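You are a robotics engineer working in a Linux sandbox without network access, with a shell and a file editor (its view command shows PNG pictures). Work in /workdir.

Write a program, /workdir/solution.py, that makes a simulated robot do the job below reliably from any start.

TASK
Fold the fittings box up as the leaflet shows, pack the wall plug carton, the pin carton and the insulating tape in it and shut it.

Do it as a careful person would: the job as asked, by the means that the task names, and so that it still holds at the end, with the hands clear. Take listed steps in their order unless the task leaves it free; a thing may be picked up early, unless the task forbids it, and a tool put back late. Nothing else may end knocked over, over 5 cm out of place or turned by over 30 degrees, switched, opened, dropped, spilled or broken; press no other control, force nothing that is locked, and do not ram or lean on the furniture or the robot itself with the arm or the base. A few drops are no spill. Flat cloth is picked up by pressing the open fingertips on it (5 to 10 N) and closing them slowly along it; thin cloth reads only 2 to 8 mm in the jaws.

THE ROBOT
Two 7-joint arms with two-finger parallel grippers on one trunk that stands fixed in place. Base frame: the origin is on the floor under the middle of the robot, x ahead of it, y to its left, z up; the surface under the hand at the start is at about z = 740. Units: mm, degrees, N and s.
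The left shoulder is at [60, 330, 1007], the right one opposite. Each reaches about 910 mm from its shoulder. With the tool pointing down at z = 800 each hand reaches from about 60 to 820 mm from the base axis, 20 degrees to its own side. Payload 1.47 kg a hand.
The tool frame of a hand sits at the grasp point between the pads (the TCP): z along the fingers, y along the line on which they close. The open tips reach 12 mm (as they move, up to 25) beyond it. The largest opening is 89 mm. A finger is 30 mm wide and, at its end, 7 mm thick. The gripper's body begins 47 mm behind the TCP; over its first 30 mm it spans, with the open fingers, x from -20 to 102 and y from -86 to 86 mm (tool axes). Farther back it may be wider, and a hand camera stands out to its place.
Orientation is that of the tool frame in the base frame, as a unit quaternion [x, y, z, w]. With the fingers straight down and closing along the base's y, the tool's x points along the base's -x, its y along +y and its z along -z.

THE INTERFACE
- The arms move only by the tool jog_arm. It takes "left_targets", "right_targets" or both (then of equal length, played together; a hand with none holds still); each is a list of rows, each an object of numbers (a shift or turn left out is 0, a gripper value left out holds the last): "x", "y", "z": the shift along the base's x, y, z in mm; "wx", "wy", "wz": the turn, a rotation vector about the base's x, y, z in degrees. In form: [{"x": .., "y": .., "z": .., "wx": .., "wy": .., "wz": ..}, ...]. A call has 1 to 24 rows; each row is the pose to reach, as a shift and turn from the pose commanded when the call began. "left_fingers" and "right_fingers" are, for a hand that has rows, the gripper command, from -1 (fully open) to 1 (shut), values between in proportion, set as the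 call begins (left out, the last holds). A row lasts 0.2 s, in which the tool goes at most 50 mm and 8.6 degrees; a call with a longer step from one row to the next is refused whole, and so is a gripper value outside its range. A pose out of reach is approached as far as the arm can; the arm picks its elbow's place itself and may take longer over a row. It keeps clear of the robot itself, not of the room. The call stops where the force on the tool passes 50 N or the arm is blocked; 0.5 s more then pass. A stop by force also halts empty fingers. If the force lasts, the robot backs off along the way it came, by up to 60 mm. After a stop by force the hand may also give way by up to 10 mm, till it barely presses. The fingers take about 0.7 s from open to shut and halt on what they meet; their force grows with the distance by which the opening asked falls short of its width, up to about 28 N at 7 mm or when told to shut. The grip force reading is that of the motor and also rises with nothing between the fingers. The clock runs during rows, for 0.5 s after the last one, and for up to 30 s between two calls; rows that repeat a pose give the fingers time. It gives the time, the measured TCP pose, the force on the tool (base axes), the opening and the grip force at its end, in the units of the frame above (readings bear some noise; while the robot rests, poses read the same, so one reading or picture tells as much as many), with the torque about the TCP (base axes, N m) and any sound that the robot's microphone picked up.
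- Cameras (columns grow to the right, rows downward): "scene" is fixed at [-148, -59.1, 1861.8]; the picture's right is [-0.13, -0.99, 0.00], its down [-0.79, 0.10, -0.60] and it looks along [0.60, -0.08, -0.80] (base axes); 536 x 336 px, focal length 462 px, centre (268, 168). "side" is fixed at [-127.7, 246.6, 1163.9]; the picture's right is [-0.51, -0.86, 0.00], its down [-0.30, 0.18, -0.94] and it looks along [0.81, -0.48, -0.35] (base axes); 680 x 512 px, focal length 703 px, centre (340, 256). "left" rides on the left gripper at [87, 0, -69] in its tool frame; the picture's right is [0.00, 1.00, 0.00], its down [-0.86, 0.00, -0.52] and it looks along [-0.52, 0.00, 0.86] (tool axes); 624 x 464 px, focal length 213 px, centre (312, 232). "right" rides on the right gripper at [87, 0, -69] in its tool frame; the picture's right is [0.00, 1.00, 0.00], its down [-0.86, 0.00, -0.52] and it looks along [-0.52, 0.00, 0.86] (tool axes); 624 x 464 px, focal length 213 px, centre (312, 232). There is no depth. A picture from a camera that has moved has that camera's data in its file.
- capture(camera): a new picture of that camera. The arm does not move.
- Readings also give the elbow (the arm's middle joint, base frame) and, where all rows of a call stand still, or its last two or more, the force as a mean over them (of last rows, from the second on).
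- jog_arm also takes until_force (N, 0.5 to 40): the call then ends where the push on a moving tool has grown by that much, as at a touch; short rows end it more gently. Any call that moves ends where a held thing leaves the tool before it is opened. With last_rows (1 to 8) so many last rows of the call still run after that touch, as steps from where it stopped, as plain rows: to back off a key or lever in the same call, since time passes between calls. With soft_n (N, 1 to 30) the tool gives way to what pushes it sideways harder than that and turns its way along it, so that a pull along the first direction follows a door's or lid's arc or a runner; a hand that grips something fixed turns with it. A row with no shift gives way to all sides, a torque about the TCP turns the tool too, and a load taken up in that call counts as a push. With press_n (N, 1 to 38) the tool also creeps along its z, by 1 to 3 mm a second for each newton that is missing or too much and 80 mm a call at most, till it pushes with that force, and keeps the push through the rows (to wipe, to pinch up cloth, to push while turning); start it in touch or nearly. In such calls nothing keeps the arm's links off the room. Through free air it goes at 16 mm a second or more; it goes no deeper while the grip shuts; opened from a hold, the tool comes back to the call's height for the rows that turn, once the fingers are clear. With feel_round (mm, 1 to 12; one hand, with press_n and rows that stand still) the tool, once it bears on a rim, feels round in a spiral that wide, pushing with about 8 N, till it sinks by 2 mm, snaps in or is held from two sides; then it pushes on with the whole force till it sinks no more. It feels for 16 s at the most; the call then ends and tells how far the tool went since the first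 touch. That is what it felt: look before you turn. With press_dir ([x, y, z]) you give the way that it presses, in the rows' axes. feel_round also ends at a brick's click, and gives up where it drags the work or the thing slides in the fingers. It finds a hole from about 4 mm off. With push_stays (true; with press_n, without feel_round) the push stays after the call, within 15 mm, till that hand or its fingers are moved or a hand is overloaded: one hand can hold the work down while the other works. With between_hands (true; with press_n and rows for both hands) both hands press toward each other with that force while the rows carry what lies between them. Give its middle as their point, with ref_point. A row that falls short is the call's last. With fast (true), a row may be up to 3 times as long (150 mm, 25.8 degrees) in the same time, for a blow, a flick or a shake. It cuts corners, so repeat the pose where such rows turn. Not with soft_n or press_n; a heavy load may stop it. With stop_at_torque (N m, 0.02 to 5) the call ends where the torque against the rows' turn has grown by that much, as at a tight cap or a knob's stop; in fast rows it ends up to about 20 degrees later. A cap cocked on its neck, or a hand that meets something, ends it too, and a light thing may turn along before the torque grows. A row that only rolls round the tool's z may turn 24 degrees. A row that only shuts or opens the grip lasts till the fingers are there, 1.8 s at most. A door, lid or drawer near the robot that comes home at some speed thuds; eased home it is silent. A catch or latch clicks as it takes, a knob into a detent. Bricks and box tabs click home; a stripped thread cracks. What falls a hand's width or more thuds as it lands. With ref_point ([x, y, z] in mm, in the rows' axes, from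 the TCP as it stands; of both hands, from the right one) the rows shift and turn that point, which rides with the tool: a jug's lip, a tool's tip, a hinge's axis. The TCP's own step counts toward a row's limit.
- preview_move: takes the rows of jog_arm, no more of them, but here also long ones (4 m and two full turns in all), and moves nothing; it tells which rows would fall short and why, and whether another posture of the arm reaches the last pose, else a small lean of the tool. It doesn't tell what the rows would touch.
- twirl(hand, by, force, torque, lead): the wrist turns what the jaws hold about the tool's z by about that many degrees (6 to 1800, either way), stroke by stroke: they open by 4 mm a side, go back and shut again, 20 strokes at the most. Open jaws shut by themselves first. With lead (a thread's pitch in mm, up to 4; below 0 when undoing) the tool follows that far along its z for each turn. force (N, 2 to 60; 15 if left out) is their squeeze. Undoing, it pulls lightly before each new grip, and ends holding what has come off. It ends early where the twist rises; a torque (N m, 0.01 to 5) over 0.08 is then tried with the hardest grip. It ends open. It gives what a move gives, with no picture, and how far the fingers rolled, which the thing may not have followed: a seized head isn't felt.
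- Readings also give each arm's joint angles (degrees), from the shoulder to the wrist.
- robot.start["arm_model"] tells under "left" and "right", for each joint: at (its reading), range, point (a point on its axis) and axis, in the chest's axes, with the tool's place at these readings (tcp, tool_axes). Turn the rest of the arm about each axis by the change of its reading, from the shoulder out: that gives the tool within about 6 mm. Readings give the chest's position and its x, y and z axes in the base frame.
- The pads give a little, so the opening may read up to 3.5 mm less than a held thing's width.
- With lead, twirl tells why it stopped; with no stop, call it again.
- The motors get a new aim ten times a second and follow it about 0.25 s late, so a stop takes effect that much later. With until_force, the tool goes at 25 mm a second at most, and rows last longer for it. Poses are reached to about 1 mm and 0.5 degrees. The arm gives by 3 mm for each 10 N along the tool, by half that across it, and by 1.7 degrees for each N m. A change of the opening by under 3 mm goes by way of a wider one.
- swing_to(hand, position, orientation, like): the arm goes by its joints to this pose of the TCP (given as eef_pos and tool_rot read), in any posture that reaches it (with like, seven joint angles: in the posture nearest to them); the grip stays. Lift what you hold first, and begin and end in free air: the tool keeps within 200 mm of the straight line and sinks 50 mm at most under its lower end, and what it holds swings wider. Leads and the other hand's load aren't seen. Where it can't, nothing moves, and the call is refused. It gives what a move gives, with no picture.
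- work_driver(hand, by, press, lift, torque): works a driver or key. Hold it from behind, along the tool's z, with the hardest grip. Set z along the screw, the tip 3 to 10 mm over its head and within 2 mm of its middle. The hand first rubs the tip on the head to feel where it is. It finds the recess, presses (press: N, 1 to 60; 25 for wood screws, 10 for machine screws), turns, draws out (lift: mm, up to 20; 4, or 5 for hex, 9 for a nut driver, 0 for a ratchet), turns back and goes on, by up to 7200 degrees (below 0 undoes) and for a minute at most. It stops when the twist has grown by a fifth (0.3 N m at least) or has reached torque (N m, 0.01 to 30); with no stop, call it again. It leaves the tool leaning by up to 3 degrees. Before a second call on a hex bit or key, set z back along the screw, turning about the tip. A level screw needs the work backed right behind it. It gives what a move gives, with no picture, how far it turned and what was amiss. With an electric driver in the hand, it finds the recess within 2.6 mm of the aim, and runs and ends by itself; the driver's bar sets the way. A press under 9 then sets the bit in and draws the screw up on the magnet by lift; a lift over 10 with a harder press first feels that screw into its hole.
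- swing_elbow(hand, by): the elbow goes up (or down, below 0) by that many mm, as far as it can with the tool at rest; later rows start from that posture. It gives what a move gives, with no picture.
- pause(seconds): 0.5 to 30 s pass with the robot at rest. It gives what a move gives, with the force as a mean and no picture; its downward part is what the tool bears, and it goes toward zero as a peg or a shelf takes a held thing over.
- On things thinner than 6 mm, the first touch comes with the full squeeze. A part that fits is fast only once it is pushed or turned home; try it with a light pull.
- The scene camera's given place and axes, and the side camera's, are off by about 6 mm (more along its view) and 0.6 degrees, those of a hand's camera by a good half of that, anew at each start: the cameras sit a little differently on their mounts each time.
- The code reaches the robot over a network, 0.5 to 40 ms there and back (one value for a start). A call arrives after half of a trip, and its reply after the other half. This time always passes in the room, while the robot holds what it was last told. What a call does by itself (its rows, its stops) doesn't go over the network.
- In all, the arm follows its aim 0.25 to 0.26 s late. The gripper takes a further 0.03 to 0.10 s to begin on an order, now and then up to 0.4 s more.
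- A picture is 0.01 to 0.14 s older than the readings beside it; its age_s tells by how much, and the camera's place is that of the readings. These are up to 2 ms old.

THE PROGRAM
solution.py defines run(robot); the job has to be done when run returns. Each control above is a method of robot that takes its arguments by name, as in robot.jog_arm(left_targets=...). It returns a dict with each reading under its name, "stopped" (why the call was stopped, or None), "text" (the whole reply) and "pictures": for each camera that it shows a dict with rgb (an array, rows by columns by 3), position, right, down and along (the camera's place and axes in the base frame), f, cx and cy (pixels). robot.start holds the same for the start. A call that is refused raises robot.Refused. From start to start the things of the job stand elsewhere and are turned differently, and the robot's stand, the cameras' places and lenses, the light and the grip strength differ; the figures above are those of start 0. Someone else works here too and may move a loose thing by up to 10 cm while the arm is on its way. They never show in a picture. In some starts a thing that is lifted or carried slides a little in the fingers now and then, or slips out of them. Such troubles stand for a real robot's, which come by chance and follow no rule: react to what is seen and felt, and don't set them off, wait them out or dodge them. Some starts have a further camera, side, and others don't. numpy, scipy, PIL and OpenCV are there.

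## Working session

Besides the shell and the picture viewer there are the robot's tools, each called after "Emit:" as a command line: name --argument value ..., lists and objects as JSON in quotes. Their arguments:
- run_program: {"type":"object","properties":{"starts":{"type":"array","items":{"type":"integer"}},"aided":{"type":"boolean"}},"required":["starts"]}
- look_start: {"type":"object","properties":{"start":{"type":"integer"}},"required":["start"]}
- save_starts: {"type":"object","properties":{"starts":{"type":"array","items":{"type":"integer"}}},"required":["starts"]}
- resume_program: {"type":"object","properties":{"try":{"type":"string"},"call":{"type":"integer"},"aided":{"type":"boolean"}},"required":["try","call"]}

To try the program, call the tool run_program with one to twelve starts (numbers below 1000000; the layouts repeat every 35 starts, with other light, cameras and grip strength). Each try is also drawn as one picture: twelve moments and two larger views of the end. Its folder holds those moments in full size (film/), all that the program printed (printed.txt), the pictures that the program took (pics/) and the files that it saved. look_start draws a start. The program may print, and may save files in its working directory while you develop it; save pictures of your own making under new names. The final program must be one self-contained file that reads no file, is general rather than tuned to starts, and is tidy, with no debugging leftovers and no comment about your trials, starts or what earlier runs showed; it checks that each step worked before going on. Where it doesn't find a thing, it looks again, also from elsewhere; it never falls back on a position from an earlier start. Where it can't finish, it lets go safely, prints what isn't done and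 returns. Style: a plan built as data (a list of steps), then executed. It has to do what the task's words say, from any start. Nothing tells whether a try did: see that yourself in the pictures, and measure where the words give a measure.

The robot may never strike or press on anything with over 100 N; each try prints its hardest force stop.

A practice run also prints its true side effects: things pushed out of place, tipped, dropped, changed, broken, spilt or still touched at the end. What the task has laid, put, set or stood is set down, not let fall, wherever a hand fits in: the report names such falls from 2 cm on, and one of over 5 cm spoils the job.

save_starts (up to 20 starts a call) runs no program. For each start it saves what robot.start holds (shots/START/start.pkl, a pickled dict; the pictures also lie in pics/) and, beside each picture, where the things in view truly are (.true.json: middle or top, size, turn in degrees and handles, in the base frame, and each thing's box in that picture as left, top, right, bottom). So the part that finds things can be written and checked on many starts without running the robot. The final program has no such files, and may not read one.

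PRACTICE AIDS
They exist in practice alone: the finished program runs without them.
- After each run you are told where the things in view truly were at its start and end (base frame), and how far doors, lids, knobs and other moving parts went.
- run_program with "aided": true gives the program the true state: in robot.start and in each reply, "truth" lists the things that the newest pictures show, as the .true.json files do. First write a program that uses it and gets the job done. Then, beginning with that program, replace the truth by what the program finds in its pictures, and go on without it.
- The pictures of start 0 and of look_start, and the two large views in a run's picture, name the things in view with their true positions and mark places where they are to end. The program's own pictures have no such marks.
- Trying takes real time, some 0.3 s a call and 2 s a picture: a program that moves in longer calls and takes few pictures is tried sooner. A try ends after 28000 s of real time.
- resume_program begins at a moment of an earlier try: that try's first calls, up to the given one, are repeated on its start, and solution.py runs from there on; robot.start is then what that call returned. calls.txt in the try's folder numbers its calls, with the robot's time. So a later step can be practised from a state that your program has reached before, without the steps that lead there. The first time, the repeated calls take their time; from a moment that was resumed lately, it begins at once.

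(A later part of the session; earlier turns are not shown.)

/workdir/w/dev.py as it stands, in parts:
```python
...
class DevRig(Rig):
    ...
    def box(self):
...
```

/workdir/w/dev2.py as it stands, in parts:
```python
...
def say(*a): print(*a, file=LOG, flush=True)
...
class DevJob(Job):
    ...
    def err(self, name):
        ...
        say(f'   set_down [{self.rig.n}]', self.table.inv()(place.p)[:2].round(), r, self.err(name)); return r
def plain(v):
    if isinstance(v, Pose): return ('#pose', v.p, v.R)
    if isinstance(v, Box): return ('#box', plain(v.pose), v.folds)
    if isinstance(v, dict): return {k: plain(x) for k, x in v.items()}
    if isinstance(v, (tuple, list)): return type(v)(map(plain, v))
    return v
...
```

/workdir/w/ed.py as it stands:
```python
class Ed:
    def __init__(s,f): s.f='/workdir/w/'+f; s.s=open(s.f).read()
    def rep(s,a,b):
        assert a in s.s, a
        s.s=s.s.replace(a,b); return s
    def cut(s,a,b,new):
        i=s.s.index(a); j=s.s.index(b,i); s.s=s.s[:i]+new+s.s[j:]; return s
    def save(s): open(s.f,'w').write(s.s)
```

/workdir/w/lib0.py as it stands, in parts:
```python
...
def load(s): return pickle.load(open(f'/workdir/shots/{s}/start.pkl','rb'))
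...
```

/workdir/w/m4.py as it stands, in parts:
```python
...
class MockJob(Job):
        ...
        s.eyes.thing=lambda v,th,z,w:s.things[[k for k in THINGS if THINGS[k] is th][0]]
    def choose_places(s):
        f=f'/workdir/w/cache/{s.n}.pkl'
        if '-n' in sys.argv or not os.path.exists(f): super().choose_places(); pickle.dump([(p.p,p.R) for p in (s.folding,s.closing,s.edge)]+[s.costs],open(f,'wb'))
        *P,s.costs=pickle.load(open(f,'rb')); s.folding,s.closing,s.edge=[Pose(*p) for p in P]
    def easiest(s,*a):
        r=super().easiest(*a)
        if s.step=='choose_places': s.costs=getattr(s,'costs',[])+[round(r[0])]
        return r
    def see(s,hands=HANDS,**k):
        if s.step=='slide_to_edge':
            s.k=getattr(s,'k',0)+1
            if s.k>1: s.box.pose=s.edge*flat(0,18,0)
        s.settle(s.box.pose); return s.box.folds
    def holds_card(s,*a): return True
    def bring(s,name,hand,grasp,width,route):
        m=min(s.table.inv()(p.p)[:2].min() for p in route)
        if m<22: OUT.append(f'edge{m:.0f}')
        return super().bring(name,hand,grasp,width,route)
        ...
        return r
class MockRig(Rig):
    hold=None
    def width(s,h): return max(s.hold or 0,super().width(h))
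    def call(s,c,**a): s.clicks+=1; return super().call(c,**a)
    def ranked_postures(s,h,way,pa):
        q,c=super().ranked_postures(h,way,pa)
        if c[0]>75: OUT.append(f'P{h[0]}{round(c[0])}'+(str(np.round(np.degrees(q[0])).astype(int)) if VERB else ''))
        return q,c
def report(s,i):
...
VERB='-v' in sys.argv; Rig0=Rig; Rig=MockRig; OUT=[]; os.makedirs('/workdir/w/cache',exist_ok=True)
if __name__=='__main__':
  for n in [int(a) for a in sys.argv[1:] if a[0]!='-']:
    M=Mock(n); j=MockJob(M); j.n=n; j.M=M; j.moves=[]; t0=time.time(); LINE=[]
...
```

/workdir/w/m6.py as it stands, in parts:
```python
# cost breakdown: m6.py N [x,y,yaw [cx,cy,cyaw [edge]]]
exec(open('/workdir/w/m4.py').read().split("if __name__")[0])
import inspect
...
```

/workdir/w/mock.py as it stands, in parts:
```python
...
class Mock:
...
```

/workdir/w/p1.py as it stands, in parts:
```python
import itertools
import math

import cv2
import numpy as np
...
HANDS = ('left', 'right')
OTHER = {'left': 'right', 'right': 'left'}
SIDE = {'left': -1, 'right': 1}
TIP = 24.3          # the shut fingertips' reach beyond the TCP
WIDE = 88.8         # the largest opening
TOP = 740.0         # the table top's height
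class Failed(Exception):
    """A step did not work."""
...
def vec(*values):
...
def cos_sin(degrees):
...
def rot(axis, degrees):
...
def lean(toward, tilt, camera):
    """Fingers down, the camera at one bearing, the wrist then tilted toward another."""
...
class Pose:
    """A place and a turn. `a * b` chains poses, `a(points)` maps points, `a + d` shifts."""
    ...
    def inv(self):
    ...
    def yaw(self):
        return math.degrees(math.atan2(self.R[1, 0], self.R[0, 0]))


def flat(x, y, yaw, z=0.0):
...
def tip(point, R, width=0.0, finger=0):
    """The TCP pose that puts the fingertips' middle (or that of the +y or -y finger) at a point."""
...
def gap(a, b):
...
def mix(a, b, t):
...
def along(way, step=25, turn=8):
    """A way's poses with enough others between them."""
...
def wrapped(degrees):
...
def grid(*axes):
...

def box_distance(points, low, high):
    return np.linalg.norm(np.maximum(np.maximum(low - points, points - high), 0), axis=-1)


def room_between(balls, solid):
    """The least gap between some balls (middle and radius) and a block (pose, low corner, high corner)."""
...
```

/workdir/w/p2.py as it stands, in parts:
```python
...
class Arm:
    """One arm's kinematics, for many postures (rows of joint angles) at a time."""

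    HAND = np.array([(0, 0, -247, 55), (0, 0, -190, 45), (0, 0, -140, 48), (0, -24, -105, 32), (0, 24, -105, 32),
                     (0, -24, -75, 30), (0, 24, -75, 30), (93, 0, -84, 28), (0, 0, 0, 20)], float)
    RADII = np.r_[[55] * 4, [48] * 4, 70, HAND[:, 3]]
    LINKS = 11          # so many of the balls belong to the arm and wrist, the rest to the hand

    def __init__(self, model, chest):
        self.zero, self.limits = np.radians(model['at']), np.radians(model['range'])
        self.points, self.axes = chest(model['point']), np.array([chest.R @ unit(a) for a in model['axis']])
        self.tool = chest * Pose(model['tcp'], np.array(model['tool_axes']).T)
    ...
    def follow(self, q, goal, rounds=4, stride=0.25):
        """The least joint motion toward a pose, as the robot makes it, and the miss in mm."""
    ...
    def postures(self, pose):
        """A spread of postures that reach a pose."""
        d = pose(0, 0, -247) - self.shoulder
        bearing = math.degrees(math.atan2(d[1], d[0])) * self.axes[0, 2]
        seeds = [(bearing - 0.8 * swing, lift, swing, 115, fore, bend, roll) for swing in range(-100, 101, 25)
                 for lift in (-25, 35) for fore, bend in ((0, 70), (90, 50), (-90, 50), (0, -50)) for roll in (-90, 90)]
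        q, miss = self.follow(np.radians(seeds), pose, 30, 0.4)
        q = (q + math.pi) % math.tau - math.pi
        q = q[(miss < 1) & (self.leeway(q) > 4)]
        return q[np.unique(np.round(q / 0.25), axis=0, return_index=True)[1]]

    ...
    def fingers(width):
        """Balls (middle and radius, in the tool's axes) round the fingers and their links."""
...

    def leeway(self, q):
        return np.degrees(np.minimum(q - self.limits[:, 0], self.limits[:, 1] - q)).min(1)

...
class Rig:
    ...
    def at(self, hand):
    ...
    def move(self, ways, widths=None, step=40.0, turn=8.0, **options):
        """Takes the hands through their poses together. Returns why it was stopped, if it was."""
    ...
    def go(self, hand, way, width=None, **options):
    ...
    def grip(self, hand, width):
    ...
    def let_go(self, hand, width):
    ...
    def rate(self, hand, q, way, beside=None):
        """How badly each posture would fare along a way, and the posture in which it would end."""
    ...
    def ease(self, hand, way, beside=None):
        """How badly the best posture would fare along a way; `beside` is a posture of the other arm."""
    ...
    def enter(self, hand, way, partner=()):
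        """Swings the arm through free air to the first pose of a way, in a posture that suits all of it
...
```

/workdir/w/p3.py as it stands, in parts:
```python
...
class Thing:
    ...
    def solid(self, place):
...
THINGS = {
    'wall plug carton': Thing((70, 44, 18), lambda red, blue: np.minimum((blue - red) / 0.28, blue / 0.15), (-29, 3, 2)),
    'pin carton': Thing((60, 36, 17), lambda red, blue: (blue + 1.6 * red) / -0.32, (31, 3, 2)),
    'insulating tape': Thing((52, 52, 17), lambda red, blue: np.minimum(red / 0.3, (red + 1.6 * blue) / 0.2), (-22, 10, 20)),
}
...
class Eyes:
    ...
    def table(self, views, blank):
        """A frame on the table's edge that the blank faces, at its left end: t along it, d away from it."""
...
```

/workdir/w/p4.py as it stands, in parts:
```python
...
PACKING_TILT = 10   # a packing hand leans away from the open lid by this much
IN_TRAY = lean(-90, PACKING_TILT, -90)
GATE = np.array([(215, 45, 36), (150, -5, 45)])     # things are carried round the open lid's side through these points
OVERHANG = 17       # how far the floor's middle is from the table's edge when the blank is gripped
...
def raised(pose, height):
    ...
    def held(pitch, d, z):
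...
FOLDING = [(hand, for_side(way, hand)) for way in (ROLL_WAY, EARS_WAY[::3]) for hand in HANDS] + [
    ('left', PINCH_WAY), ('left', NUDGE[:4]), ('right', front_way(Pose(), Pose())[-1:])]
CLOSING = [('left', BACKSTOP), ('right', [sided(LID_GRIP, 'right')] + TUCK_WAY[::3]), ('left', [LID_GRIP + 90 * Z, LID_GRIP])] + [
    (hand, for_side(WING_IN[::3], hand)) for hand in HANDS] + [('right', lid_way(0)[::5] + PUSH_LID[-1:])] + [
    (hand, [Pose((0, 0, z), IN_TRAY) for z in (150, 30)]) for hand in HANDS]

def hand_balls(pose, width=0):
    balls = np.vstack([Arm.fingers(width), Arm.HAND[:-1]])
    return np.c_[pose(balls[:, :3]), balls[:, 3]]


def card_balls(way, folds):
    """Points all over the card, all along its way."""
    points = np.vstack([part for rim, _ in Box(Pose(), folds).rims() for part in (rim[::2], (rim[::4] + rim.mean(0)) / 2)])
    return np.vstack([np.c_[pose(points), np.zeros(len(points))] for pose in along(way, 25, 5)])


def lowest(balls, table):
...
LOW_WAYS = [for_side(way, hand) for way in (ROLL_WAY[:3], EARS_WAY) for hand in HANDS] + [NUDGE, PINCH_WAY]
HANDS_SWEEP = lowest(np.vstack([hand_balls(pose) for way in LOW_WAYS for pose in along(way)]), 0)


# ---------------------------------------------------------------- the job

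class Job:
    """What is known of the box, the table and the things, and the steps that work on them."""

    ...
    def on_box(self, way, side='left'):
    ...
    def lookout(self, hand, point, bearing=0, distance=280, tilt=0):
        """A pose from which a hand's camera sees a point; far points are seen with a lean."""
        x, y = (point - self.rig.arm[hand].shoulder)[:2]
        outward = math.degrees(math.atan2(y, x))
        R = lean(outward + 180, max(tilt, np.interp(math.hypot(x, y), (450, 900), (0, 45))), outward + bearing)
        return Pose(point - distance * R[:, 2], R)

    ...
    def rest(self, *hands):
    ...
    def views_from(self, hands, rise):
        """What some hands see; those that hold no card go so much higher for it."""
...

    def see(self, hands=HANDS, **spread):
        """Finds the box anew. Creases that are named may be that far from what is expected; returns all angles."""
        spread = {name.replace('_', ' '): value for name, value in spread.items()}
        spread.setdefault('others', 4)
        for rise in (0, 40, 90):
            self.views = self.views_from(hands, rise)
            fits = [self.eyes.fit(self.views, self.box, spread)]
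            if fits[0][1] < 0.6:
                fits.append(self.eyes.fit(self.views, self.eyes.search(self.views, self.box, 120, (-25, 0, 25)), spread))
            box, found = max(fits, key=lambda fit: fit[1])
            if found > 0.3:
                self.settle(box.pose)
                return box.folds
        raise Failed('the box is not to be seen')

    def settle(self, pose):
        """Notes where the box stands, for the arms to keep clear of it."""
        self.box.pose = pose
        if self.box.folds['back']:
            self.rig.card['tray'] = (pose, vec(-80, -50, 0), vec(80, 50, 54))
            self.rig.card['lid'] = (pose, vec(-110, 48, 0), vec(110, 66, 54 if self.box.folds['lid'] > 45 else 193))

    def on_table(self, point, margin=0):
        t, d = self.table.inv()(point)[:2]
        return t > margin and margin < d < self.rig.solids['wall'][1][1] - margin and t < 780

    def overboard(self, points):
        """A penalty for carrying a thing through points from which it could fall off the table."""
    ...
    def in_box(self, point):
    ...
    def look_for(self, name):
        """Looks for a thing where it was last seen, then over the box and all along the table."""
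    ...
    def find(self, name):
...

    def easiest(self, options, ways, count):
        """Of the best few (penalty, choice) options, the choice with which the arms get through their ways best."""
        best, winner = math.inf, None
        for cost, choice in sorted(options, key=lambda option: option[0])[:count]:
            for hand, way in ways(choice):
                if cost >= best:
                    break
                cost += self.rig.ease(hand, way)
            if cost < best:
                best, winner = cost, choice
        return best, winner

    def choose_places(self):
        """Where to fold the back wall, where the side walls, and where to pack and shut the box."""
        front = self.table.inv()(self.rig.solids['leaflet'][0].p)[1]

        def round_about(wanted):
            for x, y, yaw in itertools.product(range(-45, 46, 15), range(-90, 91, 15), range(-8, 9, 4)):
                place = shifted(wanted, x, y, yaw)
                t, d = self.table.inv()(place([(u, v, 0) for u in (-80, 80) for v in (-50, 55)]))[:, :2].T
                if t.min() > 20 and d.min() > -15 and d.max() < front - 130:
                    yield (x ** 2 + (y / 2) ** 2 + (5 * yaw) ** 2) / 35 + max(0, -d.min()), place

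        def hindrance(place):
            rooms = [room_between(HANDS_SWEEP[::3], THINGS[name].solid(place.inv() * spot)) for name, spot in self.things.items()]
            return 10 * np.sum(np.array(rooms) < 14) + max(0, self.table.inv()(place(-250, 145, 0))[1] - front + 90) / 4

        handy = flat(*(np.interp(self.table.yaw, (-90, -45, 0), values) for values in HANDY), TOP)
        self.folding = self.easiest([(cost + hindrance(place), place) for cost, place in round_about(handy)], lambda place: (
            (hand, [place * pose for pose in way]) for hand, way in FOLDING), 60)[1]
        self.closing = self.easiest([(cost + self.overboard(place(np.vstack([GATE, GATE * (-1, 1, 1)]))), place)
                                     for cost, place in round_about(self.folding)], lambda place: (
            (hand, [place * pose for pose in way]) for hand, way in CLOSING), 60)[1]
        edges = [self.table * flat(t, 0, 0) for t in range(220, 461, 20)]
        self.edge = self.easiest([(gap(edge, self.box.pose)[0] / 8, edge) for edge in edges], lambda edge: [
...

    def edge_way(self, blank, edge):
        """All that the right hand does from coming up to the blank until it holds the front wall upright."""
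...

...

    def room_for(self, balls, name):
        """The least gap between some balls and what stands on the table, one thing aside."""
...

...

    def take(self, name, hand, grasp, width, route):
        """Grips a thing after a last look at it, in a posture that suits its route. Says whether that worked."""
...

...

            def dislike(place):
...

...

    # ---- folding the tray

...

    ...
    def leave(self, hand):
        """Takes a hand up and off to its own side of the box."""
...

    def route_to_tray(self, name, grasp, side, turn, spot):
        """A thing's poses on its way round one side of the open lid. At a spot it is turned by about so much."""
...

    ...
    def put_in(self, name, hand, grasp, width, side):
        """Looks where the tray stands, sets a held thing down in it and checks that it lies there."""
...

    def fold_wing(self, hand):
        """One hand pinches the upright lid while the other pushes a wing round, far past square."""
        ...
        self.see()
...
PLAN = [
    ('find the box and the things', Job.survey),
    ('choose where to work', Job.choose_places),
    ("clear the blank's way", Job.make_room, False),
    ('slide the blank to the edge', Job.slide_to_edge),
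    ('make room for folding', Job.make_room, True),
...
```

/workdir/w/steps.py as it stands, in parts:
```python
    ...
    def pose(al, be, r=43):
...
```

```bash
cd /workdir/w; cat m7.py; cat mock.py | head -90
```

```text
# breakdown of the posture choice at one step: m7.py N W STEP
exec(open('/workdir/w/m6.py').read().split("Rig=R2; LIM")[0])
class R3(MockRig):
    def ranked_postures(s,hand,way,pa):
        if i==STEP:
            arm,now=s.arm[hand],s.joints(hand); q=np.vstack([arm.postures(way[0]),arm.follow(now,way[0],20)[0]]); floor=min(s.at(hand).p[2],way[0].p[2])-25; S=np.zeros((3,len(q)))
            for t in np.linspace(.1,.9,9):
                b=now+(q-now)*t; p=arm.chain(b)[0]; S=np.maximum(S,[s.crowding(hand,b,whole=True),np.maximum(0,floor-p[:,2]),np.maximum(0,np.linalg.norm(p-mix(s.at(hand),way[0],t).p,axis=1)-130)])
            r=rate(s,hand,q,way); print(hand,'now',np.degrees(now[0]).round(),'other',np.degrees(s.joints(OTHER[hand])[0]).round())
            for k in np.argsort(r.sum(0)+S.sum(0))[:4]: print('  ',np.degrees(q[k]).round(),r[:,k].round(),S[:,k].round())
        return Rig0.ranked_postures(s,hand,way,pa)
Rig=R3; STEP=int(sys.argv[3]); n=int(sys.argv[1]); M=Mock(n); j=MockJob(M); j.n=n; j.M=M; j.moves=[]; LINE=[]
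for i,(title,f,*a) in enumerate(PLAN[:STEP+1]):
    j.step=f.__name__
    if i==1: j.folding=j.closing=flat(*map(float,sys.argv[2].split(',')),TOP); j.edge=j.table*flat(320,0,0); continue
    getattr(j,f.__name__)(*a)
exec(open('/workdir/w/off.py').read())
import sys; sys.path.insert(0,'/workdir/w')
from lib0 import load, truth
Rot=Rotation
def fk(a,q):
    p,R,P,Ax=a.chain(q[None]); return Pose(p[0],R[0]),P[0],Ax[0]
Arm.fk=fk
def tab(s): return flat(480,322,-90,740) if s in (2,3,20,21) else flat(265,130,0,740) if s==13 else flat(261,0,-45,740)
def track(a,goal,q,iters=12):
    for _ in range(iters):
        now,P,Ax=a.fk(q); e=np.r_[(goal.p-now.p)/200,Rot.from_matrix(goal.R@now.R.T).as_rotvec()]
        if np.linalg.norm(e)<2e-3: break
        J=np.vstack([np.cross(Ax,now.p-P).T/200,Ax.T]); W=np.ones(7)
        for _ in range(3):
            Jw=J*W; dq=W*(Jw.T@np.linalg.solve(Jw@Jw.T+0.001*np.eye(6),e)); dq*=min(1,0.15/(abs(dq).max()+1e-9))
            bad=((q+dq<a.limits[:,0])|(q+dq>a.limits[:,1]))&(W>0)
            if not bad.any(): break
            W[bad]=0
        q=np.clip(q+dq,a.limits[:,0],a.limits[:,1])
    return q,np.linalg.norm(e)*200
def spheres(a,q):
    H,P,Ax=a.fk(q); k=P[5]-Ax[4]*np.sign(Ax[4]@(P[5]-P[3]))*270
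    L=[(P[1]+(P[3]-P[1])*t,55) for t in (0,.33,.66,1)]+[(k+(P[5]-k)*t,48) for t in (0,.25,.5,.75)]+[(P[5],70),(H(0,0,-247),55),(H(0,0,-190),45),(H(0,0,-140),48)]
    L+=[(H(0,y,z),32) for y in (-24,24) for z in (-75,-105)]+[(H(93,0,-84),28),(H(0,0,0),20),(H(0,-30,-38),22),(H(0,30,-38),22)]
    return np.array([l[0] for l in L]),np.array([l[1] for l in L])
def boxd(p,lo,hi): return np.linalg.norm(np.maximum(np.maximum(lo-p,p-hi),0),axis=1)
class Mock:
    class Refused(Exception): pass
    def __init__(s,n):
        st=load(n); s.T=tab(n); s.L=(135,383); s.arm={h:Arm(st['arm_model'][h],Pose((0,0,1007))) for h in HANDS}; s.q={h:np.radians(st[h+'_joint angles']) for h in HANDS}
        s.cmd={h:s.arm[h].fk(s.q[h])[0] for h in HANDS}; s.w={h:88.8 for h in HANDS}; s.truth=list(truth(n).values()); s.t=0; s.reset()
        s.start=dict(s.rep(),arm_model=st['arm_model'],**{'chest position':[0,0,1007],'chest axes':np.eye(3)})
    def reset(s): s.worst={}
    def low(s,k,v): s.worst[k]=min(s.worst.get(k,1e9),v)
    def rep(s):
        r={'time':s.t,'stopped':None,'text':'','truth':s.truth,'pictures':{c:None for c in ('left','right','scene','side')}}
        for h in HANDS:
            H=s.arm[h].fk(s.q[h])[0]
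            r.update({h+'_eef_pos':H.p,h+'_tool_rot':Rot.from_matrix(H.R).as_quat(),h+'_joint angles':np.degrees(s.q[h]),h+'_ft_force':np.zeros(3),h+'_ft_torque':np.zeros(3),h+'_gripper_width':s.w[h],h+'_gripper_force':0})
        return r
    def check(s,moved):
        sp={h:spheres(s.arm[h],s.q[h]) for h in HANDS}
        s.low('arms',(np.linalg.norm(sp['left'][0][:,None]-sp['right'][0],axis=2)-sp['left'][1][:,None]-sp['right'][1]).min())
        for h in moved:
            a=s.arm[h]; m=np.degrees(np.minimum(s.q[h]-a.limits[:,0],a.limits[:,1]-s.q[h])); j=int(m.argmin())
            if m[j]<15: s.low(f'{h[0]}J{j+1}',m[j])
            p,r=sp[h]; t=s.T.inv()(p)
            Lf=(Pose((0,s.L[1],0),rot(X,-27))).inv()(t)
            s.low(h[0]+'leaf',(boxd(Lf,A(s.L[0],0,0),A(s.L[0]+420,100,300))-r).min()); s.low(h[0]+'wall',(580-t[:,1]-r).min())
            s.low(h[0]+'tab',(boxd(t[:12],A(0,0,-800),A(1400,580,0))-r[:12]).min())
            s.low(h[0]+'base',min((boxd(p[5:],A(-150,-430,0),A(160,430,745))-r[5:]).min(),(np.linalg.norm(p[7:,:2]-a.points[0,:2],axis=1)-65-r[7:]).min()))
            s.low(h[0]+'reach',649-np.linalg.norm(p[8]-p[0]))
    def jog_arm(s,**k):
        hs=[h for h in HANDS if h+'_targets' in k]; c0=dict(s.cmd)
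        for i in range(len(k[hs[0]+'_targets'])):
            for h in hs:
                r=k[h+'_targets'][i]; goal=Pose(c0[h].p+A(r['x'],r['y'],r['z']),Rot.from_rotvec(np.radians([r['wx'],r['wy'],r['wz']])).as_matrix()@c0[h].R)
                q0=s.q[h]; d,an=gap(goal,s.cmd[h])
                for t in (.5,1): s.q[h],e=track(s.arm[h],mix(s.cmd[h],goal,t),s.q[h])
                s.cmd[h]=goal
                if e>1.5: s.low(h[0]+'MISS',-e)
                s.low(h[0]+'dq',-np.degrees(abs(s.q[h]-q0)).max()*8/max(an,d/6,2))
            s.check(hs); s.t+=.2
        for h in hs:
            if h+'_fingers' in k: s.w[h]=(1-k[h+'_fingers'])*44.4
        s.t+=.5; return s.rep()
    def swing_to(s,hand,position,orientation,like=None):
        goal=Pose(position,Rot.from_quat(orientation).as_matrix()); q1,e=track(s.arm[hand],goal,np.radians(like) if like is not None else s.q[hand],60); q0=s.q[hand]
        if e>1.5: s.low(hand[0]+'MISS',-e)
        for t in np.linspace(0,1,12):
            s.q[hand]=q0+(q1-q0)*t; s.check([hand]); s.low(hand[0]+'swingz',s.arm[hand].fk(s.q[hand])[0].p[2]-740)
        s.cmd[hand]=goal; s.t+=3; return s.rep()
    def pause(s,seconds): s.t+=seconds; return s.rep()
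    def capture(s,camera): return s.rep()
    def report(s,tag):
        lim={'arms':25,'leaf':45,'wall':45,'tab':20,'base':30,'reach':25,'dq':-28,'swingz':150}
        print(f'{tag:10s} t={s.t:.0f}',{k:round(v) for k,v in s.worst.items() if v<lim.get(k,lim.get(k[1:],1e9))},*[np.round(np.degrees(s.q[h])).astype(int) for h in HANDS]); s.reset()
```

```bash
cd /workdir/w; cat > m8.py <<'E'
# trace packing choices in the mock: m8.py N.. (cached places)
exec(open('/workdir/w/m4.py').read().split("if __name__=='__main__':\n  for n")[0])
class J(MockJob):
    def easiest(s,options,ways,count):
        options=list(options); r=super().easiest(options,ways,count)
        if s.step=='pack' and r[1] and isinstance(r[1],tuple):
            h,g,w,side,turn,spot,route=r[1]; print('  pack cost',round(r[0]),'prior',[round(c) for c,o in options if o is r[1]],h,side,round(turn),np.round(spot),'from',s.box.pose.inv()(route[0].p).round())
        elif s.step=='pack': print('  other',r[0],len(options))
        return r
class R(MockRig):
    def ranked_postures(s,hand,way,pa):
        q,c=super().ranked_postures(hand,way,pa)
        if len(way)>3 and j.step=='pack':
            print('  enter',hand,round(c[0]),np.degrees(q[0]).round(),'rate',s.rate(hand,q[:1],way)[0].round(),'ease',round(s.ease(hand,way)),round(s.ease(hand,way[2:])))
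            if c[0]>100:
                qq=q[:1]
                for a in along(way,48,8):
                    qq,m=s.arm[hand].follow(qq,a,3); print('      ',j.box.pose.inv()(a.p).round(),np.degrees(qq[0]).round(),m.round())
        return q,c
Rig=R
for n in [int(a) for a in sys.argv[1:] if a[0]!='-']:
    M=Mock(n); j=J(M); j.n=n; j.M=M; j.moves=[]; LINE=[]
    for i,(title,f,*a) in enumerate(PLAN[:18]):
        j.step=f.__name__
        try: getattr(j,f.__name__)(*a)
        except Failed as e: print('FAILED',e); break
        report(M,i)
    print(LINE[-3:])
E
OMP_NUM_THREADS=1 python3 m8.py 8 | cut -c1-200
```

```text
  pack cost 318 prior [318] left -1 -29 [-255.  182.] from [-100.  182.   32.]
  other 4.019811201985689 80
  other 8.135183626751378 16
  other 6.478079250381812 80
  other 6.7147552558605526 80
  enter left 8 [28. 28. -6. 75.  3. 77. 67.] rate [1.] ease 1 1
  pack cost 99 prior [10] left -1 121 [-255.  147.] from [-132.  147.   32.]
  enter left 334 [ 75.  49. -87.  88.  58.  93.  63.] rate [288.] ease 274 89
       [-146.  155.  249.] [ 75.  49. -87.  88.  58.  93.  63.] [0.]
       [-146.  155.  213.] [ 75.  51. -85.  93.  60.  89.  61.] [0.]
       [-146.  155.  176.] [ 76.  54. -83.  96.  63.  86.  59.] [0.]
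       [-146.  155.  139.] [ 75.  56. -80.  98.  65.  83.  57.] [0.]
       [-143.  153.  103.] [ 75.  58. -77. 100.  68.  79.  56.] [0.]
       [-140.  152.   67.] [ 74.  61. -74. 101.  71.  76.  55.] [0.]
       [-137.  150.   30.] [ 73.  64. -71. 101.  75.  74.  54.] [0.]
       [-137.  150.   62.] [ 74.  61. -73. 101.  72.  76.  55.] [0.]
       [-178.  150.   62.] [ 75.  60. -75. 107.  71.  75.  50.] [0.]
       [-219.  150.   62.] [ 75.  58. -77. 111.  71.  75.  45.] [0.]
       [-260.  150.   62.] [ 73.  57. -78. 116.  70.  75.  40.] [0.]
       [-260.  149.   62.] [ 75.  58. -79. 117.  72.  74.  47.] [0.]
       [-260.  148.   62.] [ 76.  58. -80. 118.  73.  73.  54.] [0.]
       [-260.  148.   62.] [ 78.  59. -81. 120.  75.  72.  61.] [0.]
       [-260.  147.   62.] [ 79.  59. -81. 121.  76.  71.  68.] [0.]
       [-260.  146.   62.] [ 80.  60. -82. 122.  78.  71.  76.] [0.]
       [-260.  145.   62.] [ 82.  61. -83. 123.  79.  70.  84.] [0.]
       [-260.  145.   62.] [ 83.  62. -83. 124.  80.  69.  92.] [0.]
       [-259.  144.   62.] [ 85.  63. -84. 125.  81.  68. 100.] [0.]
       [-259.  144.   62.] [ 86.  64. -84. 126.  81.  67. 108.] [0.]
       [-259.  143.   62.] [ 87.  65. -85. 126.  82.  67. 117.] [0.]
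       [-258.  143.   62.] [ 88.  66. -85. 126.  82.  66. 124.] [0.]
       [-257.  142.   62.] [ 89.  67. -85. 126.  82.  66. 132.] [0.]
       [-257.  142.   62.] [ 89.  68. -85. 126.  81.  66. 139.] [0.]
       [-256.  142.   62.] [ 90.  69. -85. 126.  81.  66. 147.] [0.]
       [-256.  142.   62.] [ 90.  70. -86. 126.  80.  66. 155.] [0.]
       [-255.  142.   62.] [ 91.  71. -86. 125.  80.  67. 163.] [0.]
       [-255.  142.   66.] [ 91.  71. -86. 125.  79.  67. 163.] [0.]
       [-242.  108.   66.] [ 98.  71. -88. 129.  79.  67. 166.] [0.]
       [-228.   74.   66.] [105.  71. -89. 133.  79.  67. 169.] [0.]
       [-215.   40.   66.] [113.  72. -90. 137.  79.  67. 173.] [0.]
       [-183.   15.   71.] [118.  72. -90. 135.  77.  68. 179.] [0.]
       [-150.  -10.   75.] [121.  73. -91. 133.  76.  69. 186.] [0.]
       [-150.  -10.  100.] [122.  72. -95. 133.  73.  71. 186.] [0.]
       [-110.  -11.  100.] [120.  72. -93. 126.  72.  72. 191.] [0.]
       [-69. -11. 100.] [116.  73. -91. 118.  72.  73. 195.] [0.]
       [-29. -11. 100.] [113.  74. -89. 110.  71.  74. 200.] [0.]
       [-29.  -2. 100.] [111.  74. -89. 109.  71.  74. 200.] [0.]
       [-29.  -2.  66.] [111.  76. -85. 110.  75.  71. 199.] [0.]
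       [-29.  -2.  32.] [110.  78. -82. 110.  78.  69. 199.] [0.]
FAILED the left arm fell short by 6 mm and 8 degrees
['<11> Pr114 rJ7=2', '<12> rJ7=3', '<14> rJ7=1']
```

```bash
cd /workdir/w; cat > /tmp/e.py <<'E'
import sys; sys.path.insert(0,'/workdir/w')
from ed import Ed
e=Ed('p1.py')
e.rep("""def box_distance(points""",'''def bearing_of(v):
    return math.degrees(math.atan2(v[1], v[0]))


def cheapest(options, further, limit=math.inf):
    """The best (penalty, choice) option under a limit, once the penalties from `further(choice, margin)` are added."""
    best = limit, None
    for cost, choice in sorted(options, key=lambda option: option[0]):
        extras = further(choice, best[0] - cost)
        while cost < best[0]:
            extra = next(extras, None)
            if extra is None:
                best = cost, choice
            else:
                cost += extra
    return best


def best_few(options, count):
    return sorted(options, key=lambda option: option[0])[:count]


def box_distance(points''')
e.rep("return math.degrees(math.atan2(self.R[1, 0], self.R[0, 0]))","return bearing_of(self.R[:, 0])")
e.save()
e=Ed('p2.py')
e.rep("""        d = pose(0, 0, -247) - self.shoulder
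        bearing = math.degrees(math.atan2(d[1], d[0])) * self.axes[0, 2]
""","""        bearing = bearing_of(pose(WRIST) - self.shoulder) * self.axes[0, 2]
""")
e.rep("    def leeway(self, q):",'''    def stretch(self, pose):
        return np.linalg.norm(pose(WRIST) - self.shoulder)

    def leeway(self, q):''')
e.rep("np.array([(0, 0, -247, 55),","np.array([(*WRIST, 55),")
e.save()
e=Ed('p1.py')
e.rep("WIDE = 88.8 ","WRIST = (0, 0, -247)    # in the tool's axes\nWIDE = 88.8 ")
e.save()
e=Ed('p4.py')
e.cut("def hand_balls(","def card_balls",'''def hand_balls(way, width=0):
    """Balls (middle and radius) round a hand in each pose of a way."""
    balls = np.vstack([Arm.fingers(width), Arm.HAND[:-1]])
    return np.vstack([np.c_[pose(balls[:, :3]), balls[:, 3]] for pose in way])


def tray_solids(pose, height=193):
    return {'tray': (pose, vec(-80, -50, 0), vec(80, 50, 54)), 'lid': (pose, vec(-110, 48, 0), vec(110, 66, height))}


''')
e.rep("lowest(np.vstack([hand_balls(pose) for way in LOW_WAYS for pose in along(way)]), 0)","lowest(np.vstack([hand_balls(along(way)) for way in LOW_WAYS]), 0)")
e.rep("""

# ---------------------------------------------------------------- the job
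""",'''

@dataclass
class Carry:
    """A way to move a thing: the hand, its pose on the thing, and the width that it grips."""
    name: str
    hand: str
    grasp: Pose
    width: float

    def way(self, route):
        return [place * self.grasp for place in route]

    def approach(self, place):
        """Two poses over a thing: one in free air, and one from which the camera sees it well."""
        hover = place * self.grasp * Pose((0, 0, -60)) + 50 * Z
        return [hover + 110 * Z, hover]

    def whole_way(self, route):
        return self.approach(route[0]) + self.way(route)

    def slot(self, tray):
        return Pose(tray(THINGS[self.name].slot), tray.R @ IN_TRAY @ self.grasp.R.T)

    def route_to(self, tray, start, side, turn, spot):
        """The thing's poses on its way round one side of the open lid. At a spot it is turned by about so much."""
        turn += wrapped(self.slot(tray).yaw - start.yaw - turn)
        route = [start + 32 * Z] + [Pose(tray(*spot, 32), rot(Z, turn * t) @ start.R) for t in (0, 0.33, 0.66, 1)]
        (wide, level, z), gate = GATE
        onward = [(side * max(side * spot[0], wide), spot[1], z), (side * wide, min(spot[1], level), z), gate * (side, 1, 1)]
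        return route + [Pose(tray(point), route[-1].R) for point in onward]

    def route_into(self, tray, side):
        slot, (u, v, _) = self.slot(tray), THINGS[self.name].slot
        return [Pose(tray(*point, 70), slot.R) for point in (GATE[1, :2] * (side, 1), (u, -6), (u, v))] + [slot]


# ---------------------------------------------------------------- the job
''')
e.rep("""        x, y = (point - self.rig.arm[hand].shoulder)[:2]
        outward = math.degrees(math.atan2(y, x))
        R = lean(outward + 180, max(tilt, np.interp(math.hypot(x, y), (450, 900), (0, 45))), outward + bearing)
""","""        out = (point - self.rig.arm[hand].shoulder)[:2]
        R = lean(bearing_of(-out), max(tilt, np.interp(np.linalg.norm(out), (450, 900), (0, 45))), bearing_of(out) + bearing)
""")
e.cut("            self.rig.card['tray'] =","    def on_table","""            self.rig.card = tray_solids(pose, 54 if self.box.folds['lid'] > 45 else 193)

""")
e.cut("    def easiest(self","    def choose_places",'''    def easiest(self, places, ways):
        """Of the best few (penalty, place) options, the place at which the arms get through some (hand, way) pairs best."""
        return cheapest(best_few(places, 60), lambda place, _: (self.rig.ease(hand, [place * pose for pose in way]) for hand, way in ways))[1]

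''')
e.cut("        self.folding = self.easiest(","    def edge_way(self",'''        self.folding = self.easiest([(cost + hindrance(place), place) for cost, place in round_about(handy)], FOLDING)
        gates = np.vstack([GATE, GATE * (-1, 1, 1)])
        self.closing = self.easiest([(cost + self.overboard(place(gates)), place) for cost, place in round_about(self.folding)], CLOSING)
        edges = [self.table * flat(t, 0, 0) for t in range(220, 461, 20)]
        self.edge = min(edges, key=lambda edge: gap(edge, self.box.pose)[0] / 8
                        + self.rig.ease('right', self.edge_way(edge * flat(0, OVERHANG, 0), edge)))

''')
e.cut("    def room_for(self","    # ---- folding the tray",'''    def room_for(self, balls, name, tray=None):
        """The least gap between some balls and what stands on the table, one thing aside."""
        solids = [solid for key, solid in (self.rig.solids | (tray_solids(tray) if tray else self.rig.card)).items() if key != 'table']
        solids += [THINGS[key].solid(place) for key, place in self.things.items() if key != name]
        return min(room_between(balls, solid) for solid in solids)

    def grasps(self, name, place, leans, tray=None):
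        """Some (penalty, carry) options for taking a thing with a hand that is tilted and turned as given."""
        thing = THINGS[name]
        bearings = range(0, 360, 30) if thing.round else (0, 180) if tray else (0, 90, 180, 270)
        for hand, bearing, (tilt, skew) in itertools.product(HANDS, bearings, leans):
            width = thing.size[1] if bearing % 180 == 0 else thing.size[0]
            grasp = flat(0, 0, bearing + skew) * tip((-tilt / 7, 0, 6 + 10 * abs(cos_sin(tilt)[1])), lean(180, tilt, 0), width)
            stretch = self.rig.arm[hand].stretch(place * grasp)
            if stretch < 640:
                squeeze = max(0, 6 - self.room_for(hand_balls([place * grasp], min(width + 24, WIDE)), name, tray))
                cost = max(tilt, 0) / 4 + 1.5 * abs(skew) + (width - thing.size[1]) / 3 + max(0, stretch - 600) / 2 + 12 * squeeze
                yield cost, Carry(name, hand, grasp, width)

    def packing(self, name, start, tray, limit):
        """The penalty and the best choice for taking a thing from above and bringing it into the tray."""
        u, v = tray.inv()(start.p)[:2]
        options = []
        for (cost, carry), side in itertools.product(self.grasps(name, start, [(-PACKING_TILT, 0)], tray), (-1, 1)):
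            first, last = carry.way([start, carry.slot(tray)])
            outward = [bearing_of(pose.p - self.rig.arm[carry.hand].shoulder) for pose in (first, last)]
            least = wrapped(last.yaw - first.yaw)
            for turn in (least - 360, least, least + 360):
                roll = wrapped(first.yaw - outward[0]) + turn + outward[0] - outward[1]
                if abs(turn) < 260 and abs(roll) < 215:
                    options += [(cost + abs(turn) / 15 + 10 * (side != SIDE[carry.hand]) + k, (carry, side, turn, spot))
                                for k, spot in enumerate(((u, v), (255 * side, v), (255 * side, 60)))]

        def further(choice, _):
            carry, side = choice[:2]
            route = carry.route_to(tray, start, *choice[1:])
            steps = along(route, 40, 20)
            yield self.overboard([place.p for place in steps])
            yield 6 * max(0, 10 - self.room_for(hand_balls(carry.way(steps), carry.width), name, tray))
            yield self.rig.ease(carry.hand, carry.whole_way([start] + route + carry.route_into(tray, side)))

        return cheapest(options, further, limit)

    def free_spots(self, carry, busy):
        """Some (penalty, route) options for setting a thing down where it is clear of some balls."""
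        thing, start, arm = THINGS[carry.name], self.things[carry.name], self.rig.arm[carry.hand]
        spots = self.table(grid(np.arange(45, 646, 20), np.arange(45, 566, 20), [0]).reshape(-1, 3))
        spots = spots[cKDTree(busy[:, :2]).query(spots[:, :2])[0] > thing.size[1] / 2 + 12]
        for spot, turn in itertools.product(sorted(spots, key=lambda spot: np.linalg.norm(spot - start.p)), (0, -40, 40, -80, 80)):
            swung = bearing_of(spot - arm.shoulder) - bearing_of(start.p - arm.shoulder)
            end = flat(*spot[:2], start.yaw + swung + turn, TOP)
            if 330 < arm.stretch(end * carry.grasp) < 635:
                corners = np.c_[end(thing.corners), np.full(len(thing.corners), 5)]
                room = self.room_for(np.vstack([hand_balls(carry.way([end]), carry.width + 24), corners]), carry.name)
                if room > 8 and room_between(busy, thing.solid(end)) > 13:
                    route = [mix(start, end, t) + 35 * Z for t in (0.2, 0.4, 0.6, 0.8, 1)] + [end]
                    yield np.linalg.norm(spot - start.p) / 25 + abs(turn) / 15 + max(0, 30 - room) / 2, route

    def parking(self, name, busy, dislike, limit):
        """The penalty and the best choice for moving a thing clear of some balls, to where it is easy to pack from."""
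        start, options = self.things[name], []
        for tilt in (0, 25, 42, 55):
            grasps = best_few(self.grasps(name, start, [(tilt, skew) for skew in (0, -15, 15, -30, 30)]), 6)
            for cost, carry in best_few([(cost + self.rig.ease(carry.hand, carry.whole_way([start])) / 2, carry) for cost, carry in grasps], 2):
                if cost < limit:
                    options += [(cost + extra, (carry, route)) for extra, route in itertools.islice(self.free_spots(carry, busy), 150)]

        def further(choice, margin):
            carry, route = choice
            yield dislike(route[-1])
            yield math.inf if self.room_for(hand_balls(carry.way(route), carry.width), name) < 8 else 0
            yield self.packing(name, route[-1], self.closing, min(margin, 90))[0]
            yield self.rig.ease(carry.hand, carry.whole_way([start] + route[-2:]))

        return cheapest(options, further, limit)

    def has(self, carry):
        """Whether a hand holds its thing. If not, it draws back and the thing is looked for."""
        rig, hand = self.rig, carry.hand
        if abs(rig.width(hand) - carry.width) < 6:
            return True
        self.things[carry.name] = flat(*rig.at(hand).p[:2], 0, TOP)
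        rig.let_go(hand, min(rig.width(hand) + 8, WIDE))
        rig.go(hand, raised(rig.aimed[hand], TOP + 240))
        self.find(carry.name)
        return False

    def take(self, carry, route):
        """Grips a thing after a last look at it, in a posture that suits its route. Says whether that worked."""
        rig, hand, thing, known = self.rig, carry.hand, THINGS[carry.name], self.things[carry.name]
        above, hover = carry.approach(known)
        self.rest(OTHER[hand])
        rig.enter(hand, carry.whole_way([known] + route))
        rig.go(hand, hover, min(carry.width + 24, WIDE))
        seen = self.eyes.thing(self.views_from([hand], 0), thing, TOP, self.on_table) or known
        turn = 0 if thing.round else wrapped(2 * (seen.yaw - known.yaw)) / 2
        self.things[carry.name] = seen = flat(*seen.p[:2], known.yaw + turn, TOP)
        if gap(seen, known)[0] > 25 or abs(turn) > 25:
            rig.go(hand, above)
            return False
        rig.go(hand, seen * carry.grasp + 35 * Z)
        if not rig.move({hand: seen * carry.grasp}, step=8, until_force=8):
            rig.grip(hand, 0)
        return self.has(carry)

    def bring(self, carry, route):
        """Carries a thing through some poses of its own. Says whether it is still held."""
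        way = carry.way(route)
        stopped = self.rig.move({carry.hand: [raised(self.rig.aimed[carry.hand], way[0].p[2])] + way}, step=30)
        if not self.has(carry):
            return False
        if stopped:
            raise Failed(stopped)
        return True

    def set_down(self, carry, place, play):
        """Lowers a thing till it touches, and lets go if that is at its place. Says whether it was."""
        rig, hand, goal = self.rig, carry.hand, place * carry.grasp
        above = rig.aimed[hand]
        rig.move({hand: goal + -8 * Z}, step=8, until_force=3)
        there = rig.at(hand).p[2] < goal.p[2] + 13
        if there:
            rig.let_go(hand, min(rig.width(hand) + play, WIDE))
            self.things[carry.name] = place
        rig.go(hand, raised(above, goal.p[2] + 50), step=25)
        return there

    def park(self, carry, route):
        """Moves a thing along a route on the table; if its end is taken, it goes back and all things are looked for anew."""
        if not self.take(carry, route):
            return
        home = self.things[carry.name]
        for way in (route, route[-2::-1] + [home + 35 * Z, home]):
            if not self.bring(carry, way[:-1]):
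                return
            if self.set_down(carry, way[-1], 20):
                break
        else:
            raise Failed(f'the {carry.name} cannot be set down')
        self.rig.go(carry.hand, carry.approach(way[-1])[0])
        if way is not route:
            for name in list(self.things):
                self.find(name)

    def make_room(self, for_folding):
        """Puts aside what lies on the blank or in its way to the edge; later, what is in the way of the folding."""
        goal = self.edge * flat(0, OVERHANG, 0)
        busy = card_balls([self.box.pose, goal], {})
        later = np.vstack([lowest(card_balls([goal, self.folding, self.closing], {'back': 70}), TOP),
                           np.c_[self.folding(HANDS_SWEEP[:, :3]), HANDS_SWEEP[:, 3]]])
        if for_folding:
            busy = np.vstack([busy, later])
        for _ in range(9):
            names = [name for name, place in self.things.items() if room_between(busy, THINGS[name].solid(place)) < 10]
            if not names:
                return
            for name in sorted(names, key=lambda name: -self.table.inv()(self.things[name].p)[1]):
                choice = self.parking(name, busy, lambda place: 40 * (room_between(later, THINGS[name].solid(place)) < 12), 450)[1]
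                if choice:
                    self.park(*choice)
                    break
            else:
                raise Failed(f'there is no room to put the {name} aside')
        raise Failed('things stay in the way')

''')
e.cut("    def route_to_tray","    def fold_wing",'''    def put_in(self, carry, side):
        """Looks where the tray stands, sets a held thing down in it and checks that it lies there."""
        hand = carry.hand
        for _ in range(3):
            self.see([hand])
            route = carry.route_into(self.box.pose, side)
            if not self.bring(carry, route[:-1]):
                return
            if self.set_down(carry, route[-1], 8):
                self.rig.go(hand, self.on_box(Pose((0, -15, 190), lean(0, 0, -90))), 60)
                self.see([hand])
                self.leave(hand)
                if not self.eyes.thing(self.views, THINGS[carry.name], route[-1].p[2], self.in_box):
                    self.look_for(carry.name)
                return
            if not self.bring(carry, route[1::-1]):
                return
        raise Failed(f'the {carry.name} does not go into the tray')

    def pack(self, name):
        """Sets a thing down in the tray, after fetching it nearer if it cannot well be taken from above."""
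        for _ in range(8):
            start, tray = self.things[name], self.box.pose
            if self.in_box(start.p):
                del self.things[name]
                return
            self.rest(*HANDS)
            cost, choice = self.packing(name, start, tray, 300)
            nearer = self.parking(name, vec(*start.p, 0)[None], lambda place: 0, cost - 20)[1] if cost > 90 else None
            if nearer:
                self.park(*nearer)
            elif choice:
                carry, side = choice[:2]
                route = carry.route_to(tray, start, *choice[1:]) + carry.route_into(tray, side)
                if self.take(carry, route) and self.bring(carry, carry.route_to(tray, self.things[name], *choice[1:])):
                    self.put_in(carry, side)
            else:
                raise Failed(f'the {name} is out of reach')
        raise Failed(f'the {name} could not be packed')

''')
e.save()
e=Ed('p1.py'); e.rep("import math\n","import math\nfrom dataclasses import dataclass\n"); e.save()
e=Ed('dev2.py')
e.cut("    def take(self, name","def plain(v)",'''    def take(self, c, route):
        a = self.table.inv()(self.things[c.name].p)[:2].round(); r = super().take(c, route)
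        say(f'   take [{self.rig.n}]', c.hand, 'tilt', round(math.degrees(math.acos(-c.grasp.R[2, 2]))), round(c.grasp.yaw), a, r, self.rig.width(c.hand), self.err(c.name)); return r
    def set_down(self, c, place, play):
        r = super().set_down(c, place, play)
        say(f'   set_down [{self.rig.n}]', self.table.inv()(place.p)[:2].round(), r, self.err(c.name)); return r
''')
e.save()
e=Ed('m4.py')
e.cut("    def choose_places(s):","    def see(",'''    def choose_places(s):
        f=f'/workdir/w/cache/{s.n}.pkl'
        if '-n' in sys.argv or not os.path.exists(f):
            super().choose_places(); s.costs=[round(sum(s.rig.ease(h,[P*p for p in w]) for h,w in W)) for P,W in ((s.folding,FOLDING),(s.closing,CLOSING))]+[round(s.rig.ease('right',s.edge_way(s.edge*flat(0,OVERHANG,0),s.edge)))]
            pickle.dump([(p.p,p.R) for p in (s.folding,s.closing,s.edge)]+[s.costs],open(f,'wb'))
        *P,s.costs=pickle.load(open(f,'rb')); s.folding,s.closing,s.edge=[Pose(*p) for p in P]
    def parking(s,*a):
        t=time.time(); r=super().parking(*a); OUT.append(f'park{r[0]:.0f}/{time.time()-t:.0f}s'); return r
    def packing(s,*a):
        r=super().packing(*a)
        if a[-1]==300: OUT.append(f'pack{r[0]:.0f}'+(f'{r[1][0].hand[0]}{r[1][1]:+d}/{r[1][2]:.0f}' if r[1] else ''))
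        return r
''')
e.cut("    def bring(s,","class MockRig",'''    def bring(s,c,route):
        m=min(s.table.inv()(p.p)[:2].min() for p in route)
        if m<22: OUT.append(f'edge{m:.0f}')
        return super().bring(c,route)
    def take(s,c,route):
        s.a=s.things[c.name]; s.rig.hold=c.width; return super().take(c,route)
    def set_down(s,c,place,play):
        r=super().set_down(c,place,play); width=s.rig.hold; s.rig.hold=None; name=c.name
        tilt=math.degrees(math.acos(-c.grasp.R[2,2])); s.moves.append((name,s.things[name]))
        if play>10 or VERB: OUT.append(f"[{name[:3]} {c.hand[0]}{round(tilt)} w{width} "+'>'.join('%d,%d'%tuple(s.table.inv()(p.p)[:2].round()) for p in (s.a,s.things[name]))+']')
        return r
''')
e.save()
E
python3 /tmp/e.py; time ./mall.sh "-n" 0 17 8 26 2 21 3 20
```

```text
#0 W 457,-110,-74 C 442,-95,-74 e440 [18, 24, 9] <2> park49/3s [pin r55 w60 606,245>265,285]  <4> park10/5s [wal l0 w44 96,297>45,365] park19/6s [ins l25 w52 149,203>45,485]  <9> Pl86  <11> Pr79 rJ7=1 <12> rJ7=2 <14> rJ7=0 <15> pack1l-1/-17  <16> pack33r+1/-71  <17> pack0l-1/-6  sim 414 cpu 35
#8 W 472,-94,-74 C 472,-64,-74 e400 [21, 15, 10] <2> park63/2s [pin r55 w36 553,317>565,125]  <4> park10/5s [wal l0 w44 182,296>45,385] park10/4s [ins l0 w52 56,270>145,345]  <9> Pl94  <11> Pr114 rJ7=2 <12> rJ7=3 <14> rJ7=1 <15> pack0l-1/-3  <16> pack28r+1/-10  <17> pack0l-1/-1  sim 407 cpu 25
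#26 W 457,-110,-74 C 472,-125,-74 e380 [15, 16, 8] <2> park125/11s [pin r55 w60 510,267>525,265]  <9> Pl86  <11> rJ7=1 <12> rJ7=2 <14> rJ7=3 <15> pack98r+1/-45 park78/4s  <16> pack300 park78/4s [pin r55 w60 525,265>425,165] pack25r+1/24  <17> pack40r+1/-186  sim 404 cpu 33
#2 W 535,25,-91 C 535,25,-91 e280 [50, 12, 121] <4> park14/6s [ins l25 w52 69,195>45,225]  <5> Pr125 lbase=-33 rbase=-4 <6> rbase=-9 <7> rbase=1 lbase=-33 <9> Pl81  <10> Pr117  <13> lJ7=5 <15> pack300 park34/7s [wal l42 w70 133,312>145,205] pack4l-1/1  <16> pack300 park47/16s [pin r42 w36 585,317>585,205] pack4r+1/39  <17> pack6l-1/-22  <21> Pr132  sim 410 cpu 46
#21 W 535,25,-91 C 535,25,-91 e300 [54, 12, 123] <2> park28/25s [ins l25 w52 126,159>45,225]  <5> Pr126 rbase=-4 lbase=-20 <6> rbase=-9 <7> rbase=1 lbase=-20 <9> Pl80  <10> Pr113  <13> lJ7=5 <15> pack300 park28/4s [wal l25 w70 111,267>105,105] pack3l-1/-43 lJ7=5 <16> pack300 park26/6s [pin r25 w60 608,254>605,145] pack2r+1/15 lJ7=5 <17> pack7l-1/-23  <21> Pr132  sim 415 cpu 54
#3 W 535,25,-91 C 535,25,-91 e360 [54, 12, 121] <3> lreach=0 <4> park6/14s [ins l0 w52 167,145>105,125]  <5> Pr124 lbase=-33 rbase=-4 <6> rbase=-9 <7> rbase=1 lbase=-33 <9> Pl81  <10> Pr139  <11> Pr110  <13> lJ7=5 <15> pack300 park28/7s [wal l25 w70 109,294>185,205] pack5l-1/-38 lJ7=5 <16> pack144r+1/20 park11/2s [pin r25 w36 631,238>625,185] pack2r+1/18 lJ7=5 <17> pack3l-1/-25  <21> Pr132  sim 409 cpu 42
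#20 W 535,25,-91 C 535,-20,-91 e220 [54, 14, 125] <2> park33/5s [wal l55 w44 133,292>485,185] park30/4s [ins l25 w52 52,183>45,245]  <5> Pr128 rbase=-4 lbase=-8 <6> rbase=-9 <7> rbase=1 lbase=-8 <9> Pl80  <10> Pr76 rdq=-47 <11> Pr118  <13> lJ7=5 <15> Pr83 pack4r+1/36 Pr131  <16> pack300 park24/9s [pin r25 w60 579,262>525,205] pack6r+1/56  <17> pack21l-1/-3  sim 415 cpu 36
#17 W 487,-65,-74 C 487,-35,-74 e300 [22, 9, 9] <4> park36/377s [ins l0 w52 107,273>65,345] park33/3s [wal r42 w44 53,106>185,305]  <9> Pl109  <10> Pr151  <11> Pr242 rJ7=2 <12> rJ7=3 <14> rJ7=1 <15> pack12l-1/-65  <16> pack300 park80/9s [pin r42 w60 560,210>485,105] pack44r+1/34 edge13 edge13  <17> pack1l-1/-21  sim 419 cpu 402
real	6m42.690s
user	11m11.498s
sys	0m0.493s
```

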